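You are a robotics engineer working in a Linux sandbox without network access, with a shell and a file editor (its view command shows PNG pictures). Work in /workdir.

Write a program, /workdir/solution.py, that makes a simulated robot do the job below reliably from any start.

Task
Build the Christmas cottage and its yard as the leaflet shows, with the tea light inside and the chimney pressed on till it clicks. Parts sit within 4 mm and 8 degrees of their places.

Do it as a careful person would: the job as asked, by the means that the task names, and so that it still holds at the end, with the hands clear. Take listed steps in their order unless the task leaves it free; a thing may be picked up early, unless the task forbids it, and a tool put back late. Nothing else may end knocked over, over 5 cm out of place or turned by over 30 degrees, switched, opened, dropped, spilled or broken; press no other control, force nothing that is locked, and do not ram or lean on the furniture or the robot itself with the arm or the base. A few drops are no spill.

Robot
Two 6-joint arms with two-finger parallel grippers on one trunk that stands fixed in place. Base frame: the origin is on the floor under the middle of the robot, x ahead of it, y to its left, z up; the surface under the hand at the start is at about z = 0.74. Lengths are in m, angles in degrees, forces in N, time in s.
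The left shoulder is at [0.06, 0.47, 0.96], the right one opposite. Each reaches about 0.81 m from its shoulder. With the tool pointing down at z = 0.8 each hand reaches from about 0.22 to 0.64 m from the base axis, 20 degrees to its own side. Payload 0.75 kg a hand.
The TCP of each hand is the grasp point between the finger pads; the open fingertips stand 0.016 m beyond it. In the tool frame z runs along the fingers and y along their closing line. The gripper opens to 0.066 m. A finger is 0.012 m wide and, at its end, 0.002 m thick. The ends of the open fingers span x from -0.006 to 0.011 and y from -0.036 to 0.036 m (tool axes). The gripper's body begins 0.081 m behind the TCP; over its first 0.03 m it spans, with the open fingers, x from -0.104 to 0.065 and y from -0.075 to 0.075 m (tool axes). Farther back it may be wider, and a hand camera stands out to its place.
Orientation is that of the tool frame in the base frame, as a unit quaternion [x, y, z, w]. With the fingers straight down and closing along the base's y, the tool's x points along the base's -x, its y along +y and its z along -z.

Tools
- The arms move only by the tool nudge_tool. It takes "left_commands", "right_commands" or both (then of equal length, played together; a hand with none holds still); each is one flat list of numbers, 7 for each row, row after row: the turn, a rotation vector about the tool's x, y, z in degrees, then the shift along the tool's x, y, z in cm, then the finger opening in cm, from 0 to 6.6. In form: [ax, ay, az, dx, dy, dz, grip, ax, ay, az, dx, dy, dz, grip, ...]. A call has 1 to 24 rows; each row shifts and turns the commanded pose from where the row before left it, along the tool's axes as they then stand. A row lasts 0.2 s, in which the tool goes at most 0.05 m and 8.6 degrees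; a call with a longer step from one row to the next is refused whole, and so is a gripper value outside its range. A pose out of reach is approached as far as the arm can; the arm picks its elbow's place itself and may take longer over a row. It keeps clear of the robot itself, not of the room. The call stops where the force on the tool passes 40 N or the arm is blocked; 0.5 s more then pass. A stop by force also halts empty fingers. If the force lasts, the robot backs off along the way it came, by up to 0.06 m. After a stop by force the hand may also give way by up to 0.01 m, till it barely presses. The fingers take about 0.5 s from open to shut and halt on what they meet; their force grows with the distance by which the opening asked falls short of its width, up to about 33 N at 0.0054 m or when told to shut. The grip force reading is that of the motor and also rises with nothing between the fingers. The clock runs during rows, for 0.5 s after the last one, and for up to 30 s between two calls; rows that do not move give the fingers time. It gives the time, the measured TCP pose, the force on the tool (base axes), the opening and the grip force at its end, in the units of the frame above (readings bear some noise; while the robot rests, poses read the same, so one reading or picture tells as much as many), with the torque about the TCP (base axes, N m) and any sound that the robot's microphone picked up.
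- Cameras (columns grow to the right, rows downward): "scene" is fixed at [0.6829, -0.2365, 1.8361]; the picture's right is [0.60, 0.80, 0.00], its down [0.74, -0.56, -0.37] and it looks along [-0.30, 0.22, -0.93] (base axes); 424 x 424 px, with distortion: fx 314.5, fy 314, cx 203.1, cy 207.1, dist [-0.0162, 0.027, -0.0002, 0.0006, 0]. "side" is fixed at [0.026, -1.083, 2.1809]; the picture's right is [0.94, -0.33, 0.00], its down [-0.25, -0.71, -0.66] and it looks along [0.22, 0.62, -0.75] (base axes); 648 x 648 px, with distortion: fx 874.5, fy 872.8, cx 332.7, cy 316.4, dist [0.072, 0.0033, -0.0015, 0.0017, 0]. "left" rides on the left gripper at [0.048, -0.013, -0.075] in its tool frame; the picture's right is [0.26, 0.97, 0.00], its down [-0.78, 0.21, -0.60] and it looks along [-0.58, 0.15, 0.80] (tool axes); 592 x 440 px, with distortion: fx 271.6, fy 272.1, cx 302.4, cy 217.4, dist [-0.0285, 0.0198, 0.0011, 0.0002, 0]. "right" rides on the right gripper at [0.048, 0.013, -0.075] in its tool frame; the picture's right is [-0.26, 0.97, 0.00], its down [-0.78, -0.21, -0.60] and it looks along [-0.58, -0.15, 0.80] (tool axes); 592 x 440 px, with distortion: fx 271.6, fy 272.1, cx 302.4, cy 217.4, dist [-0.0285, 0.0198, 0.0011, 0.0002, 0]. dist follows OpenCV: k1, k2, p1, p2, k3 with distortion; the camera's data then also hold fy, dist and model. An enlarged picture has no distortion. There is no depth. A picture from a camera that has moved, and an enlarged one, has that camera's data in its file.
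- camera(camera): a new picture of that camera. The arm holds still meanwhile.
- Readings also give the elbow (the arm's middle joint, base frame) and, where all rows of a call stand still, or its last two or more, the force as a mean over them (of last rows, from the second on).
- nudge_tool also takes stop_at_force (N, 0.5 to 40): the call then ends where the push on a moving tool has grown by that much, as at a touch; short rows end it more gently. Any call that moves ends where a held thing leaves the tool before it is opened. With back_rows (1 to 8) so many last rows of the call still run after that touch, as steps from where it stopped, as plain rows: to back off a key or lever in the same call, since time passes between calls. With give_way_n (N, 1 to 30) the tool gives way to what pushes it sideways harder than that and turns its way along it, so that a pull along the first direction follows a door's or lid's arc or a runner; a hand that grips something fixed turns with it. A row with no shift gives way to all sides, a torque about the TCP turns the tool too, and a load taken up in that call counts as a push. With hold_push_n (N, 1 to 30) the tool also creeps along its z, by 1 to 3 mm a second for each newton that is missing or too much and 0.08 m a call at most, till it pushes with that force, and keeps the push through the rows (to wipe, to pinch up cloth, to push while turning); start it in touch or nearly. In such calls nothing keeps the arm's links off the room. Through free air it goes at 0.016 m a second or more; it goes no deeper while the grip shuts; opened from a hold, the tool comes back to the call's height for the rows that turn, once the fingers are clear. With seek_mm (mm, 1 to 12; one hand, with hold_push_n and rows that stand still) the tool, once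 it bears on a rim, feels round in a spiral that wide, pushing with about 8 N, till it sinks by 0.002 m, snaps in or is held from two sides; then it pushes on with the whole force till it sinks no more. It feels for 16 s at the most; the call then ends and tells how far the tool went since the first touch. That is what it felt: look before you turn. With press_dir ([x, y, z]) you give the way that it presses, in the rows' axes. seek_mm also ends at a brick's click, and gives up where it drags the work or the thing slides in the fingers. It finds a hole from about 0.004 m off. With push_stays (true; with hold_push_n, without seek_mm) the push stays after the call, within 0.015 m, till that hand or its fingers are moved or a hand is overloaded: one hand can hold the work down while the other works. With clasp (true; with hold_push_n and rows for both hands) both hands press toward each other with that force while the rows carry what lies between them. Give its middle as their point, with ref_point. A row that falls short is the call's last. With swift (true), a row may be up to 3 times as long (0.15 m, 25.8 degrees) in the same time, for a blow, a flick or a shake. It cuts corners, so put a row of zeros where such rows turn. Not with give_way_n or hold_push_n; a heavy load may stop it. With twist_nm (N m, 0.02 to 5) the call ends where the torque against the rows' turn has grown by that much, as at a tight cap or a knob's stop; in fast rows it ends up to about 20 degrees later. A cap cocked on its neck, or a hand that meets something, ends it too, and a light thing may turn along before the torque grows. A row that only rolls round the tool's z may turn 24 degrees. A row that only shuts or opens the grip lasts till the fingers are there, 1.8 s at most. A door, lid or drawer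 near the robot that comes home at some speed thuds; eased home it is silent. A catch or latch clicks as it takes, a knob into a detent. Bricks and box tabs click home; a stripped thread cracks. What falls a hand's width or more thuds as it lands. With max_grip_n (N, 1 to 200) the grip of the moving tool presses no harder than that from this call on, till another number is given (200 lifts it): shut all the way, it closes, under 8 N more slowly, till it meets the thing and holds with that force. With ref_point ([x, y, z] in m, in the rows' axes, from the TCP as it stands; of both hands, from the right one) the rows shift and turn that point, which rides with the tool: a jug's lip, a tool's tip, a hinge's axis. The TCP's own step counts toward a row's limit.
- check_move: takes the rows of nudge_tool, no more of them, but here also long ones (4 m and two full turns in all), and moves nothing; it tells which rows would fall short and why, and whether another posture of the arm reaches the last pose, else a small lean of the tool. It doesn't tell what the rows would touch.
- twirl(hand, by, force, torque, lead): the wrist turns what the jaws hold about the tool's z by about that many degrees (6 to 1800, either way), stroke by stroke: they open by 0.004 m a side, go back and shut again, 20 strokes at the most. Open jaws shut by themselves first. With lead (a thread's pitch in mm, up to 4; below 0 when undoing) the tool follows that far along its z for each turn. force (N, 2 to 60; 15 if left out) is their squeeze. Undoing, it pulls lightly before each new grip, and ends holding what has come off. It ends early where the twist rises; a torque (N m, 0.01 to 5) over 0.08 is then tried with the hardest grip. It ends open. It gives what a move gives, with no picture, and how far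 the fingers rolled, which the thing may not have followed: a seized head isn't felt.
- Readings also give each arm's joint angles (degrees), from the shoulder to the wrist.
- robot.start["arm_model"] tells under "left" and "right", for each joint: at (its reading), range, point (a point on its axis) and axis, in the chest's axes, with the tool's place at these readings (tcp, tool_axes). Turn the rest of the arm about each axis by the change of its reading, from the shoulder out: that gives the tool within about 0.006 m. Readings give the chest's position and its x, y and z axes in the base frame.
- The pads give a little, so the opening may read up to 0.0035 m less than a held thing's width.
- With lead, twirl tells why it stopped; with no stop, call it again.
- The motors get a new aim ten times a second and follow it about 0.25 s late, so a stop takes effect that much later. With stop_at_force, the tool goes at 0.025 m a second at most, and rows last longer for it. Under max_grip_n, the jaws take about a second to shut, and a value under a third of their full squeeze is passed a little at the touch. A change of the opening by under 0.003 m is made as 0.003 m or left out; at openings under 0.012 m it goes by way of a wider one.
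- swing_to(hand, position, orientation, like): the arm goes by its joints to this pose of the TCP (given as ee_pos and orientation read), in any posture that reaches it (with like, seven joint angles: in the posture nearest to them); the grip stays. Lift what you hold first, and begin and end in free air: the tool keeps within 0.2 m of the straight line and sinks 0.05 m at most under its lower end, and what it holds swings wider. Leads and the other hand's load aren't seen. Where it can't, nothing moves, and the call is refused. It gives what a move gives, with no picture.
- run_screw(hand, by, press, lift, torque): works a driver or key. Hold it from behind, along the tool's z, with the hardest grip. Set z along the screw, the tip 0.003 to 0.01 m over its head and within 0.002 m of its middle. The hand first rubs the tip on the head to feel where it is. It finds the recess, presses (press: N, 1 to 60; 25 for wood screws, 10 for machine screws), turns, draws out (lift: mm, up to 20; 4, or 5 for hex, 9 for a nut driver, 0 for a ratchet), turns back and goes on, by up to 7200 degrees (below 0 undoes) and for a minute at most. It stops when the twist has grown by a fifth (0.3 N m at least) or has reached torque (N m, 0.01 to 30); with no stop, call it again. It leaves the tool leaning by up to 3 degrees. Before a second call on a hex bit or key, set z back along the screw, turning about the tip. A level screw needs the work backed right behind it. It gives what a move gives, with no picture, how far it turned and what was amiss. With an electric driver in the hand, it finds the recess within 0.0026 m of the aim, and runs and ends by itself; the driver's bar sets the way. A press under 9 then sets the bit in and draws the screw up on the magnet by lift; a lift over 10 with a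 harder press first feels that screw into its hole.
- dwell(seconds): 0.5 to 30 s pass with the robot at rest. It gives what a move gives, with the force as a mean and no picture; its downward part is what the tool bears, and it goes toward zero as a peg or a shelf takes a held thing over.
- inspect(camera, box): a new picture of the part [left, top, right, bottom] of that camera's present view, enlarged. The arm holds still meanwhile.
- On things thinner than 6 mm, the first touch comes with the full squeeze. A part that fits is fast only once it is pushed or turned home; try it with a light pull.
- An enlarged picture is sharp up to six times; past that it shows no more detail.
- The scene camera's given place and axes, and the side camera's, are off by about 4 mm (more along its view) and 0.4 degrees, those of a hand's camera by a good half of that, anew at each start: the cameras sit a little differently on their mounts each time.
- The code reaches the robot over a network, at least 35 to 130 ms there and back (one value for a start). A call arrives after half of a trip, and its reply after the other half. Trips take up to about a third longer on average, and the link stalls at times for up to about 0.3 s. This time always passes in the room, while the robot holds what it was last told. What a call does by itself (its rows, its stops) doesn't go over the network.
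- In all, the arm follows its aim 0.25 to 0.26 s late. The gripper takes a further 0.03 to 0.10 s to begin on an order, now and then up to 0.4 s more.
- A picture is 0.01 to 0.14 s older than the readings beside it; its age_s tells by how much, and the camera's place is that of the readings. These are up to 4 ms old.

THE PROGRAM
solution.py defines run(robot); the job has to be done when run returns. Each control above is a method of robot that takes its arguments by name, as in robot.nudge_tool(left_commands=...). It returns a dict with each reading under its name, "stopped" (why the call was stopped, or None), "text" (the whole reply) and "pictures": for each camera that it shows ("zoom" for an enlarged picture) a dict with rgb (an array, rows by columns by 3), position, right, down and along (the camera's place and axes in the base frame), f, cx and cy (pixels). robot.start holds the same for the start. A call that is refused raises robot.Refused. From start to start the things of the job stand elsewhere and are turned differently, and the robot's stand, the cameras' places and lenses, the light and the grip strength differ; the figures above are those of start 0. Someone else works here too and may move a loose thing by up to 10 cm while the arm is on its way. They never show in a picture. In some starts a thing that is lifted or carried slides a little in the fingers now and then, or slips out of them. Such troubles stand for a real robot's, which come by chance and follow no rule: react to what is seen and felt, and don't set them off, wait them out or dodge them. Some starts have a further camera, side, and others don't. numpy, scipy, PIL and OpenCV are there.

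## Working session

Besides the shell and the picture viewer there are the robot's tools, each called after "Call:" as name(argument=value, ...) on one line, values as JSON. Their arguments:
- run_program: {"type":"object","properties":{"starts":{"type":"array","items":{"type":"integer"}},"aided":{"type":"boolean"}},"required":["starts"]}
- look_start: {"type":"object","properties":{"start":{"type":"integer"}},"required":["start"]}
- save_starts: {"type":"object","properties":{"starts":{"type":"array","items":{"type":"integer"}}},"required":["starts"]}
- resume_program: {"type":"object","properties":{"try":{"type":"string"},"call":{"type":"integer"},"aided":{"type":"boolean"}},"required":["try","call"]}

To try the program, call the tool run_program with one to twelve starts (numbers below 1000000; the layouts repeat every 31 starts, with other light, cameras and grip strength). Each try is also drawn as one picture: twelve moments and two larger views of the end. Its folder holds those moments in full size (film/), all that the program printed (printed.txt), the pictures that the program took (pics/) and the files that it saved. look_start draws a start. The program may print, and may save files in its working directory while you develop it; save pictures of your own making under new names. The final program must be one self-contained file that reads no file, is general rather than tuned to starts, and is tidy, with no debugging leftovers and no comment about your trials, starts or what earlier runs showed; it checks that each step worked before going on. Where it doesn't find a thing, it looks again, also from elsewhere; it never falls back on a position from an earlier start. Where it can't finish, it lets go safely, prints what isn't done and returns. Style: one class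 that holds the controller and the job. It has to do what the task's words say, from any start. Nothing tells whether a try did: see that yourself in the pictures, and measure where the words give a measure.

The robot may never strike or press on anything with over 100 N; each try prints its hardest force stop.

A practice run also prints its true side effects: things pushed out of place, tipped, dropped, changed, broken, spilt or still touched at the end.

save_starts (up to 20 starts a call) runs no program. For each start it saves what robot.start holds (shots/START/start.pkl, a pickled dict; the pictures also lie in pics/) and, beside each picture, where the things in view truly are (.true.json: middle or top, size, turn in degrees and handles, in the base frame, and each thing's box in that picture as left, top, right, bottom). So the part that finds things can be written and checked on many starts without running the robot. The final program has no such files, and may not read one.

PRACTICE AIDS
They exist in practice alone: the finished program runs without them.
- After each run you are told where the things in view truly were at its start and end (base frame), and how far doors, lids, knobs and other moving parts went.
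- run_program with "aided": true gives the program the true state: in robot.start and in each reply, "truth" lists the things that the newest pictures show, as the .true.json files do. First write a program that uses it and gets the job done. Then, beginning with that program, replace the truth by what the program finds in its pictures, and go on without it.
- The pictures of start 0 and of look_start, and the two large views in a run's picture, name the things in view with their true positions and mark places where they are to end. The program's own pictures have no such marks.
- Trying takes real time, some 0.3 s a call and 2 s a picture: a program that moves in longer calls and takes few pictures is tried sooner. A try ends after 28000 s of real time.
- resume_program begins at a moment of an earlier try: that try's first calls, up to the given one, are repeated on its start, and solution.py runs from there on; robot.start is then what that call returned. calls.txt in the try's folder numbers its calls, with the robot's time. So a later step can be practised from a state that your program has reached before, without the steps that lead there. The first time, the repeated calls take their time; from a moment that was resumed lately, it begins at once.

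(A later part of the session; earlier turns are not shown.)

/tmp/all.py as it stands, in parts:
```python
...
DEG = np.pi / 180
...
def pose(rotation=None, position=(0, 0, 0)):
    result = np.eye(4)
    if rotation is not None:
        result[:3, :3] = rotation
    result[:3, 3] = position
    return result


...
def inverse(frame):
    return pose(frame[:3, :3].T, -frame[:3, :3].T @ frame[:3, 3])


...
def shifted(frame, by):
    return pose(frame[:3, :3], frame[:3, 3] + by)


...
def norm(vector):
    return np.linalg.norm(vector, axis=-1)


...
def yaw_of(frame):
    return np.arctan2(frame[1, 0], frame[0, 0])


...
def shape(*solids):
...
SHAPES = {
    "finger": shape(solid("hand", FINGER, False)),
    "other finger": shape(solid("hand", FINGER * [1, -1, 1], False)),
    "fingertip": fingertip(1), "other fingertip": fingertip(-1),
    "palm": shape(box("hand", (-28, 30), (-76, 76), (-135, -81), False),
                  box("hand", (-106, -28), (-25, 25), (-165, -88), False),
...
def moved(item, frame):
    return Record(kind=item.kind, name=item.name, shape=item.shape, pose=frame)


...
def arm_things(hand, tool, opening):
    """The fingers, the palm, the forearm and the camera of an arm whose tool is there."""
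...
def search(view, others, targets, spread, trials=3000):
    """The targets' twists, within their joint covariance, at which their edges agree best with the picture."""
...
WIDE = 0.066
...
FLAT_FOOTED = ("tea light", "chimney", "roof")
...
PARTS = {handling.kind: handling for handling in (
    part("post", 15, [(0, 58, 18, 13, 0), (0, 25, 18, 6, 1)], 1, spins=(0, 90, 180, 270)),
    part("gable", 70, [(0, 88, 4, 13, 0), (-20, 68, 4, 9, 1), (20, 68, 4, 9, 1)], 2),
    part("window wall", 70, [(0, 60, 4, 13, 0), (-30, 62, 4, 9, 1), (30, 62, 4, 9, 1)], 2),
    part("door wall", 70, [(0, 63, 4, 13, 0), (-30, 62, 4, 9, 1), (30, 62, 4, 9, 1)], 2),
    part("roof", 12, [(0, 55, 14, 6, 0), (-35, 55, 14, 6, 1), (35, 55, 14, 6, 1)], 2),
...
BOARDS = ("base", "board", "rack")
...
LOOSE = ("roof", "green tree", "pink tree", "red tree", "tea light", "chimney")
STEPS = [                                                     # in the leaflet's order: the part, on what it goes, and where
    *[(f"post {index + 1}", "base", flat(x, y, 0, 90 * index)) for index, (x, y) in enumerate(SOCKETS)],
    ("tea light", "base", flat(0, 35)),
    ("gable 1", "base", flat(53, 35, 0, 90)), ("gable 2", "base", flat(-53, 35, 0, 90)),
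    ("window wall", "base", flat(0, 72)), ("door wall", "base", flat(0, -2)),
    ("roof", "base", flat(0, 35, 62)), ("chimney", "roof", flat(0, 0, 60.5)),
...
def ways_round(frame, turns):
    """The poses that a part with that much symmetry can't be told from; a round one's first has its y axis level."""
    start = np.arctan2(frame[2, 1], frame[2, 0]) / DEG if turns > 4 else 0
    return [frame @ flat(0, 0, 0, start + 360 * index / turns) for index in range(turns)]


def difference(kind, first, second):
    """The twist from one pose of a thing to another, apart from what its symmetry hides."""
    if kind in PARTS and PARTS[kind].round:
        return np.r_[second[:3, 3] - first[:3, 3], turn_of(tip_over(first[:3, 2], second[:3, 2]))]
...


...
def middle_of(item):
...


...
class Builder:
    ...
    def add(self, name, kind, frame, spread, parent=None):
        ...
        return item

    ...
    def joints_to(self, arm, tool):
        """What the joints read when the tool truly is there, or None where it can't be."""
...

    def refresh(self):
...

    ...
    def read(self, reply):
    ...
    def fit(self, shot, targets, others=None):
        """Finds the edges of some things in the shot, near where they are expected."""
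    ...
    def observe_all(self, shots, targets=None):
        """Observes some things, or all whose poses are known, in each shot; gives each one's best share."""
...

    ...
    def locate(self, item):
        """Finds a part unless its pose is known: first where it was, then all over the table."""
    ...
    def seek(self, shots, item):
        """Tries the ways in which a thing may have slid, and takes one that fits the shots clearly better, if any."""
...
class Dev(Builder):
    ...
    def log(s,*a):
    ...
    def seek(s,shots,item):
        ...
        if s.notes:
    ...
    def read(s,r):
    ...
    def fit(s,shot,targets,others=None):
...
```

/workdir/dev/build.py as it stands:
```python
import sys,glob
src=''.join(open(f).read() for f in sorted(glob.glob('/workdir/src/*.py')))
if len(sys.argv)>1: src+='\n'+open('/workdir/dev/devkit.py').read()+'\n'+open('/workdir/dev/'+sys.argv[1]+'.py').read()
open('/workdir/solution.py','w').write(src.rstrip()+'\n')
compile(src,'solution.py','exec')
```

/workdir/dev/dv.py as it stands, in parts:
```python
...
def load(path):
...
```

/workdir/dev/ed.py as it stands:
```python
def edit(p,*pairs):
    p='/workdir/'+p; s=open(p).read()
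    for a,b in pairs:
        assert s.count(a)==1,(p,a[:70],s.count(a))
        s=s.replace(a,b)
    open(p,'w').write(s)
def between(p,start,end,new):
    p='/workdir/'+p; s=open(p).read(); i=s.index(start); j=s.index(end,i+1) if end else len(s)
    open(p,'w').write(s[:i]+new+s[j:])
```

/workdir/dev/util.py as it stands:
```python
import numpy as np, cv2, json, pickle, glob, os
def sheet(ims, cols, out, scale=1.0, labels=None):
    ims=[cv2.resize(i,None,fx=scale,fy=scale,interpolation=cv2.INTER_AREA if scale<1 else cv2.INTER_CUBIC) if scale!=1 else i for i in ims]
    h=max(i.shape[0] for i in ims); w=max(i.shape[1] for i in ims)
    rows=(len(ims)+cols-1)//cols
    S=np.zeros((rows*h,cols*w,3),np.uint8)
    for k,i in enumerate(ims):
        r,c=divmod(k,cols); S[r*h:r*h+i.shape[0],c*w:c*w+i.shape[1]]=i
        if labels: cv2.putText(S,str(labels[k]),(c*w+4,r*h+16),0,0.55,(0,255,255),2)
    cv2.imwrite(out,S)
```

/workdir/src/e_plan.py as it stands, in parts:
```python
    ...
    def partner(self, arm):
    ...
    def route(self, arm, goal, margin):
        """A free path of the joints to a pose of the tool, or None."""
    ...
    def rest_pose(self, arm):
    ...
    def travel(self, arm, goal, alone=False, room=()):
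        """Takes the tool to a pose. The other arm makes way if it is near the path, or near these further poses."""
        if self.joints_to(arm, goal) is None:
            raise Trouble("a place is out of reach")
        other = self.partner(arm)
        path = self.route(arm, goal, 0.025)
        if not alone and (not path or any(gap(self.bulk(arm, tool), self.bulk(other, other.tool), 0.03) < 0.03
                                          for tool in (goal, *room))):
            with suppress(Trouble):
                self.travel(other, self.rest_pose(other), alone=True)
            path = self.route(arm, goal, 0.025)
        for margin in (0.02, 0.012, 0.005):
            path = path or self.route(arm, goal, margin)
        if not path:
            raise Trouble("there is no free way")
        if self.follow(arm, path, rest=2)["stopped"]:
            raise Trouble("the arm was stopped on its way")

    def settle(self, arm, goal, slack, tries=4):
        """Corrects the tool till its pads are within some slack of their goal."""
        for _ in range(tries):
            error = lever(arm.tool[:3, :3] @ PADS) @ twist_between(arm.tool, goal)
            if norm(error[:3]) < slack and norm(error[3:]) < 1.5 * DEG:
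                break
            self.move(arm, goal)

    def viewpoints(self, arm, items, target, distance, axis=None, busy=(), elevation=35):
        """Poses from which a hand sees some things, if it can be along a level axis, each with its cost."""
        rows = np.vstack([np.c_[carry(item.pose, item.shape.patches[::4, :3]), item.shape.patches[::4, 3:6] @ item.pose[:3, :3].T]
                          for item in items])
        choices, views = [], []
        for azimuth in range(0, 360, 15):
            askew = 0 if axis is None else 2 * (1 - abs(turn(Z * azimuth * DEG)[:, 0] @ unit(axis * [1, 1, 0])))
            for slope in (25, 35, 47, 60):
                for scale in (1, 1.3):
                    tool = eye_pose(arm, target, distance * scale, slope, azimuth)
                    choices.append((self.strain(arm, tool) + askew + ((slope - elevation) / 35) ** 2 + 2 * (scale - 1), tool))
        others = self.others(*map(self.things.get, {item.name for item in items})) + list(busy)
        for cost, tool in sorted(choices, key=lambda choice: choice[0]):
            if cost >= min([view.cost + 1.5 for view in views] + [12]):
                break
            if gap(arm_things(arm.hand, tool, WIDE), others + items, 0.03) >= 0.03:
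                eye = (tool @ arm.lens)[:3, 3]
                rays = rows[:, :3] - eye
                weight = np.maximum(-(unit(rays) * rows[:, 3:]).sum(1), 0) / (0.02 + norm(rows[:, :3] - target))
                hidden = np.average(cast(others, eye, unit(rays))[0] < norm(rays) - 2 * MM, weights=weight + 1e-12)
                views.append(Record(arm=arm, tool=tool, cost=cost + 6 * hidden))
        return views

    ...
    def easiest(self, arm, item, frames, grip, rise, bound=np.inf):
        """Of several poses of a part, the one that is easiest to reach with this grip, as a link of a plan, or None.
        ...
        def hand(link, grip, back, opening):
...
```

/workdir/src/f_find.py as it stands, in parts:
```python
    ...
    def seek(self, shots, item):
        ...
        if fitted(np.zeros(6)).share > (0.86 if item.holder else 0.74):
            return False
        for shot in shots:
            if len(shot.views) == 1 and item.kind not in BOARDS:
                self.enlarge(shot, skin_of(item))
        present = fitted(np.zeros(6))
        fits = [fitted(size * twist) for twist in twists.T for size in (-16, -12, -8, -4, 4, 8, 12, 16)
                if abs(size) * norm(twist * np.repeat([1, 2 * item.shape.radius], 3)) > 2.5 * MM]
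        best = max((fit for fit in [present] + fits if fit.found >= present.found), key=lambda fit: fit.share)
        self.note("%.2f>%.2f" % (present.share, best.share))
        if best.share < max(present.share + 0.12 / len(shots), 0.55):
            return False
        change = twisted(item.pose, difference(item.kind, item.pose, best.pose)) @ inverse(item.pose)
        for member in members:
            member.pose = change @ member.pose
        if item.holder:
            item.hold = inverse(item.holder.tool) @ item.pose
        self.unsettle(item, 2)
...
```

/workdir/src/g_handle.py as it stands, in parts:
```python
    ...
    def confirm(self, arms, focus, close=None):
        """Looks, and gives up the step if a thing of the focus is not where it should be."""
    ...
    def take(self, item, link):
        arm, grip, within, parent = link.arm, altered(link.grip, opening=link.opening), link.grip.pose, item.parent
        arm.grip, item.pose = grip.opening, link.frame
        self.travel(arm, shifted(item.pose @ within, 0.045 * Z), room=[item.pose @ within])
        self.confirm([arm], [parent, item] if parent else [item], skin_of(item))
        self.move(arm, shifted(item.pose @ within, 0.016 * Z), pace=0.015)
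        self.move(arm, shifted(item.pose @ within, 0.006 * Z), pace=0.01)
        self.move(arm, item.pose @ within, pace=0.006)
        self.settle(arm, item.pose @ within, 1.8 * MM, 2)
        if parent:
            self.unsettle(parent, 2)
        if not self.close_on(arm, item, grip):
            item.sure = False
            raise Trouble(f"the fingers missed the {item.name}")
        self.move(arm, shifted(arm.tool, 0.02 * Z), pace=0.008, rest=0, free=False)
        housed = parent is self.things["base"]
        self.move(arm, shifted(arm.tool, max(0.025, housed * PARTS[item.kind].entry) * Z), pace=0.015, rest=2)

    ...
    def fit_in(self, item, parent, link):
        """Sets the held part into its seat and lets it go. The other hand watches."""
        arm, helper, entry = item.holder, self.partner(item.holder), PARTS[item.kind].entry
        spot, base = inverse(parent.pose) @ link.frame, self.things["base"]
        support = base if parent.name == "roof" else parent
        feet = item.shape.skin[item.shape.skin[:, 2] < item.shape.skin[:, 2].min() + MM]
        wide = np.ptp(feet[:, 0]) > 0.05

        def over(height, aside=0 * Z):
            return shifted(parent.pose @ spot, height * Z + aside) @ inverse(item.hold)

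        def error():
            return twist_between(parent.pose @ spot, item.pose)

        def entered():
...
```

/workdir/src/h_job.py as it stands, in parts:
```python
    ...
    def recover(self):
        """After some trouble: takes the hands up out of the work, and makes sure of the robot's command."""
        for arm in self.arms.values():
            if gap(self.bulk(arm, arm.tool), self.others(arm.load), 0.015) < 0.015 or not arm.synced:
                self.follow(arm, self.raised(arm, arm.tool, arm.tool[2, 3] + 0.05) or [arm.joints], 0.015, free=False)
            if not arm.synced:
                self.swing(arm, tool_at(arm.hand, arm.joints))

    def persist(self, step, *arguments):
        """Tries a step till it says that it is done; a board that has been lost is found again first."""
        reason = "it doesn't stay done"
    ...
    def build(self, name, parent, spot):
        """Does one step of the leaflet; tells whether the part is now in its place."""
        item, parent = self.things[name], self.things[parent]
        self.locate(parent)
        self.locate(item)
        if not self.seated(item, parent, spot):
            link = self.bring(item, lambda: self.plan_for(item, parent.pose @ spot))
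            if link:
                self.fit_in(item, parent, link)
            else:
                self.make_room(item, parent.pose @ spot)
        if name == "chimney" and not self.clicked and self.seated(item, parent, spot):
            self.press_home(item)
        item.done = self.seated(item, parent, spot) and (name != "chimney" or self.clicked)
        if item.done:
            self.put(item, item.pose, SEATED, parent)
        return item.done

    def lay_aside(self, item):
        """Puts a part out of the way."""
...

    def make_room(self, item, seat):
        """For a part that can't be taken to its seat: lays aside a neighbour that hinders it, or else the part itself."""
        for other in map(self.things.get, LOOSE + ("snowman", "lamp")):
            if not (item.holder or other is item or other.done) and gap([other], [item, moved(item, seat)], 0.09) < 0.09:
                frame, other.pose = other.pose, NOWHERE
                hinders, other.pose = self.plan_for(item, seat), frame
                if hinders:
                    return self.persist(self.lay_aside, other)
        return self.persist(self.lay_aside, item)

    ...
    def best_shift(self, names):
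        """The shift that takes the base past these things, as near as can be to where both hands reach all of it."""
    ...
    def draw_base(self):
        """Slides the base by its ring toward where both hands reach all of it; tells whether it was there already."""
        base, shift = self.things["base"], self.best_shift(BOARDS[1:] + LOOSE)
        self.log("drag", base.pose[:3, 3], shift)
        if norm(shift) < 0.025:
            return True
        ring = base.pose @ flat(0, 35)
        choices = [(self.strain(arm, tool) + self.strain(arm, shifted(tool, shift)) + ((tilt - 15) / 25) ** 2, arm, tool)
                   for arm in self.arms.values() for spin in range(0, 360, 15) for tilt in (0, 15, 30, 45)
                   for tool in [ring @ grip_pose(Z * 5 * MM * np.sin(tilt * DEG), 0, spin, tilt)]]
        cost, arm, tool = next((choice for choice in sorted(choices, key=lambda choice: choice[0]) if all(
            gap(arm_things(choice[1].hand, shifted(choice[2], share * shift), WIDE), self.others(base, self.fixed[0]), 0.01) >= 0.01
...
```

```bash
cd /workdir && export OMP_NUM_THREADS=1 OPENBLAS_NUM_THREADS=1 && python - <<'E'
import sys; sys.path.insert(0,'dev')
from ed import *
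edit('src/e_plan.py',('''            with suppress(Trouble):
                self.travel(other, self.rest_pose(other), alone=True)
            path = self.route(arm, goal, 0.025)
''','''            if not self.withdraw(other) and self.withdraw(arm):
                self.withdraw(other)
            path = self.route(arm, goal, 0.025)
'''),
('''    def settle(self, arm''','''    def withdraw(self, arm):
        """Takes an arm out of the way; tells whether that worked."""
        with suppress(Trouble):
            self.travel(arm, self.rest_pose(arm), alone=True)
            return True
        return False

    def settle(self, arm'''))
edit('src/g_handle.py',('''        self.travel(arm, shifted(item.pose @ within, 0.045 * Z), room=[item.pose @ within])
        self.confirm([arm], [parent''','''        try:
            self.travel(arm, shifted(item.pose @ within, 0.045 * Z), room=[item.pose @ within])
        except Trouble:
            item.faults.append(grip.rank)
            raise
        self.confirm([arm], [parent'''),
("wide = np.ptp(feet[:, 0]) > 0.05","wide = np.ptp(feet[:, 0]) > 0.05 and item.kind not in FLAT_FOOTED"))
E
cd dev && cat > t32.py <<'E'
# helper viewpoints for every step
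from dv import *
for f in sys.argv[1:]:
    b=load(f); b.log=lambda *a:None; out=[]; t=time.time()
    for n,p,s in STEPS:
        it=b.things[n]; seat=b.things[p].pose@s; K=PARTS[it.kind]
        for a in b.arms.values(): a.joints=b.joints_to(a,b.rest_pose(a)); a.load=None; a.opening=a.grip=WIDE
        b.refresh(); best=None
        for arm in b.arms.values():
            L=[(l.cost+g.cost,l) for g in K.grips[:14] for l in [b.easiest(arm,it,ways_round(seat,K.turns),g,K.entry+.02,8)] if l]
            if not L: continue
            c,link=min(L,key=lambda x:x[0])
            if c>4: continue
            entry=K.entry; over=lambda h:shifted(link.frame,h*Z)@link.grip.pose; helper=b.partner(arm)
            for a in b.arms.values(): a.joints=b.joints_to(a,b.rest_pose(a))
            arm.joints=b.joints_to(arm,over(entry+.02)); b.refresh()
            busy=[q for h in (0,entry+.03) for q in arm_things(arm.hand,over(h),link.opening)]
            V=b.viewpoints(helper,[moved(it,shifted(link.frame,h*Z)) for h in (entry,0)],link.frame[:3,3]+(entry+it.shape.skin[:,2].min())*Z,.2,over(0)[:3,1],busy)
            v=next((v for v in sorted(V,key=lambda v:v.cost)[:8] if b.route(helper,v.tool,.02)),None)
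            if not v or v.cost>5: out.append('%s/%s(%.1f):%s'%(n[:4]+n[-1]*n[-1].isdigit(),arm.hand[0],c,'%.0f'%v.cost if v else 'NOWAY' if V else 'NONE'))
        it.pose=seat; it.done=True; it.parent=b.things[p]
    print(f.split('/')[2],(b.things['base'].pose[:2,3]*1e3).round(),'%.0f'%(yaw_of(b.things['base'].pose)/DEG),' '.join(out),'%.0fs'%(time.time()-t),flush=True)
E
(python t32.py ../runs/025_start{0,2,3,6}/cp_drag* > /tmp/o0 2>&1 & python t32.py ../runs/025_start{7,10,12,14}/cp_drag* > /tmp/o1 2>&1; wait); cat /tmp/o0 /tmp/o1
```

```text
025_start0 [371.  41.] 83 post4/r(0.0):NONE tea /l(0.6):NONE gree/r(0.6):NONE pink/r(0.3):NONE red /l(0.6):NONE snow/l(0.1):NONE lamp/r(0.7):NONE fenc1/r(0.5):NONE fenc2/l(0.4):NONE 32s
025_start2 [373.  40.] -98 post2/r(0.0):NONE post3/r(0.0):NONE post4/l(0.0):NONE tea /l(0.6):NONE gree/l(0.6):NONE red /r(0.8):6 lamp/l(0.1):NONE fenc1/l(0.5):NONE fenc2/r(0.4):NONE 26s
025_start3 [402.  39.] -175 post1/r(1.7):NONE post2/l(0.0):NONE post2/r(0.0):NONE post3/l(0.0):NONE post4/r(0.1):NONE tea /l(1.0):5 pink/l(0.9):NONE snow/l(0.1):NONE lamp/l(0.1):NONE fenc1/l(0.6):NONE fenc2/l(0.4):NONE 25s
025_start6 [403.  21.] 15 post1/l(0.0):NONE post1/r(0.0):NONE pink/r(0.5):NONE lamp/r(0.0):NONE fenc1/r(0.5):NONE fenc2/r(1.0):NONE 26s
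025_start7 [373.  42.] -94 post2/l(0.0):NONE post2/r(0.0):NONE post4/l(0.0):NONE tea /l(0.6):7 gree/l(0.6):NONE snow/r(0.1):NONE lamp/l(0.0):NONE fenc1/l(0.6):NONE fenc2/r(0.4):NONE 26s
025_start10 [380.  43.] -1 post1/r(0.0):NONE pink/l(0.5):5 pink/r(0.5):NONE snow/r(0.8):NONE lamp/r(0.0):NONE fenc1/r(0.5):NONE fenc2/r(0.8):NONE 29s
025_start12 [413.  71.] -97 post1/l(0.0):NONE post2/l(0.0):NONE post4/l(0.0):5 gree/l(0.6):NONE lamp/l(0.0):NONE fenc1/l(0.5):NONE fenc2/r(0.4):NONE 22s
025_start14 [375.  38.] 87 post1/l(0.0):NONE post1/r(0.0):NONE post2/l(0.0):NONE post3/l(0.0):NONE post4/l(0.0):NONE post4/r(0.0):NONE tea /l(0.6):NONE gree/l(2.3):NONE gree/r(0.6):NONE pink/r(0.3):NONE red /l(0.7):NONE snow/l(0.1):NONE fenc1/r(0.5):NONE fenc2/l(0.4):NONE 31s
```

```bash
cd /workdir && python - <<'E'
import re,glob
for d in sorted(glob.glob('runs/027_start*')):
    L=open(d+'/log.txt').read().split('\n'); out=[]
    for i,l in enumerate(L):
        if 'RESULT' in l:
            cams=set(); j=i-1
            while 'see#' in L[j] or 'doubt' in L[j] or 'reply' in L[j]:
                m=re.search(r'see#\d+ (\w)',L[j]); 
                if m: cams.add(m.group(1))
                j-=1
            if len(cams)<2: out.append(re.search(r'RESULT (.*?) \[',l).group(1))
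    print(d,out)
E
```

```text
runs/027_start0 ['post 1', 'green tree', 'pink tree', 'snowman', 'fence 1']
runs/027_start10 ['snowman', 'snowman', 'lamp', 'fence 1', 'fence 2']
runs/027_start11 ['post 1', 'post 3', 'snowman', 'fence 2']
runs/027_start13 ['post 4', 'snowman', 'fence 2']
runs/027_start14 ['post 1', 'post 3', 'snowman', 'snowman', 'lamp', 'fence 1']
runs/027_start15 ['post 4', 'green tree', 'pink tree', 'red tree', 'snowman', 'fence 2']
runs/027_start3 ['post 1', 'post 2', 'post 4', 'pink tree', 'lamp', 'fence 1', 'fence 2']
runs/027_start7 ['post 2', 'green tree', 'pink tree', 'fence 2']
```

```bash
cd /workdir && export OMP_NUM_THREADS=1 OPENBLAS_NUM_THREADS=1 && sed -i 's/for scale in (1, 1.3):/for scale in (1, 1.3, 1.6, 2):/' src/e_plan.py && cd dev && (python t32.py ../runs/025_start{0,2,3,6}/cp_drag* > /tmp/o0 2>&1 & python t32.py ../runs/025_start{7,10,12,14}/cp_drag* > /tmp/o1 2>&1; wait); cat /tmp/o0 /tmp/o1
```

```text
025_start0 [371.  41.] 83  41s
025_start2 [373.  40.] -98  36s
025_start3 [402.  39.] -175  35s
025_start6 [403.  21.] 15 fenc1/r(0.5):5 36s
025_start7 [373.  42.] -94  33s
025_start10 [380.  43.] -1 fenc1/r(0.5):6 39s
025_start12 [413.  71.] -97  28s
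025_start14 [375.  38.] 87  41s
```

```bash
cd /workdir && export OMP_NUM_THREADS=1 OPENBLAS_NUM_THREADS=1 && python - <<'E'
import sys; sys.path.insert(0,'dev')
from ed import *
edit('src/h_job.py',
('''        self.locate(parent)
        self.locate(item)
''','''        self.empty_hands(item)
        self.locate(parent)
        self.locate(item)
'''),
('''        self.locate(item)
        self.log("ASIDE", item.name)''','''        self.empty_hands(item)
        self.locate(item)
        self.log("ASIDE", item.name)'''),
('''    def make_room(self''','''    def empty_hands(self, kept=None):
        """Puts down whatever else a hand still holds."""
        for arm in self.arms.values():
            if arm.load and arm.load is not kept:
                self.lay_aside(arm.load)
        return True

    def make_room(self'''),
("return self.persist(self.lay_aside, other)","return self.lay_aside(other)"),
("        return self.persist(self.lay_aside, item)","        return self.lay_aside(item)"),
('''        base, shift = self.things["base"], self.best_shift(BOARDS[1:] + LOOSE)
''','''        self.empty_hands()
        base, shift = self.things["base"], self.best_shift(BOARDS[1:] + LOOSE)
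'''),
('''        for arm in self.arms.values():
            with suppress(Trouble):
                if arm.load:
                    self.persist(self.lay_aside, arm.load)
        for arm in self.arms.values():
            with suppress(Trouble):
                self.travel(arm, self.rest_pose(arm))
''','''        with suppress(Trouble):
            self.persist(self.empty_hands)
        for arm in self.arms.values():
            self.withdraw(arm)
'''))
E
cd dev && mkdir -p see && cat > t33.py <<'E'
from dv import *
class Up(pickle.Unpickler):
    def persistent_load(p,k): return SHAPES.get(k)
b=load('../runs/025_start0/cp_drag*'); R=[Up(open('../runs/027_start11/see/%d.pkl'%k,'rb')).load() for k in (107,108)]
b.fixed=R[1].fixed
for n,t in R[1].things.items(): b.things[n].pose=t.pose
for r in R: r.view.rgb=cv2.imdecode(r.view.rgb,1).astype(np.float32)
shots=[Record(views=[r.view,r.view],moment=None,arm=a,camera=a.hand) for r,a in zip(R,b.arms.values())]
it=b.things['door wall']; fg=min([h for h in R[1].view.hands if h.kind=='finger'],key=lambda h:norm(h.pose[:3,3]-middle_of(it)))
arm=b.arms['left']; arm.joints=b.joints_to(arm,fg.pose); b.refresh(); arm.load=it; it.holder=arm; it.parent=None; p0=it.pose
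it.pose=shifted(p0,.01*Z); it.hold=inverse(arm.tool)@it.pose; t=time.time(); print(b.seek(shots,it),difference(it.kind,p0,it.pose)*U,time.time()-t)
it=b.things['base']; p0=it.pose; it.pose=shifted(p0,.007*X); t=time.time(); print(b.seek(shots,it),difference(it.kind,p0,it.pose)*U,time.time()-t)
it=b.things['post 1']; p0=it.pose; it.pose=shifted(p0,.007*X); t=time.time(); print(b.seek(shots,it),difference(it.kind,p0,it.pose)*U,time.time()-t)
print(b.observe_all(shots))
E
python t33.py; cd .. && python dev/build.py exp15
```

```text
[76 0s]   seek#34 door wall 0.42>0.90 -> [ 0.15 -0.08 -9.99 -0.04 -0.21  0.07]
True [ 0.15 -0.08  0.01 -0.04 -0.21  0.07] 2.260246753692627
[76 0s]   seek#35 base 0.16>0.95 -> [-7.1  -0.03  0.09  0.03 -0.01  0.04]
True [-0.1  -0.03  0.09  0.03 -0.01  0.04] 1.4307920932769775
[76 0s]   seek#36 post 1 0.28>0.93 -> [-9.53  0.34  1.03  0.03  1.1  -0.67]
True [-2.53  0.34  1.03  0.03  1.1  -0.67] 1.0310802459716797
[76 0s]   see#37 l sur 1.6 base:180/184(0.2) door:458/486(0.6) 
[76 0s]   see#38 r sur 2.5 base:476/506(0.6) door:102/120(0.4) 
{'base': np.float64(0.9787234042553191), 'gable 1': np.float64(0.9833333333333333), 'post 1': np.float64(0.9767441860465116), 'window wall': np.float64(0.98989898989899), 'tea light': np.float64(0.92), 'door wall': np.float64(0.9428571428571428), 'post 3': np.float64(1.0), 'post 2': np.float64(0.9117647058823529), 'post 4': np.float64(0.9411764705882353), 'gable 2': np.float64(0.9272727272727272)}
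```

```bash
cd /workdir && python - <<'E'
import sys; sys.path.insert(0,'dev')
from ed import *
edit('src/f_find.py',('''if fit.found >= present.found), key=lambda fit: fit.share)''','''if fit.found >= present.found),
                   key=lambda fit: fit.share - norm((fit.pose - item.pose)[:3, 3]) / 0.5)'''))
E
python dev/build.py exp15
```

```text
(no output)
```

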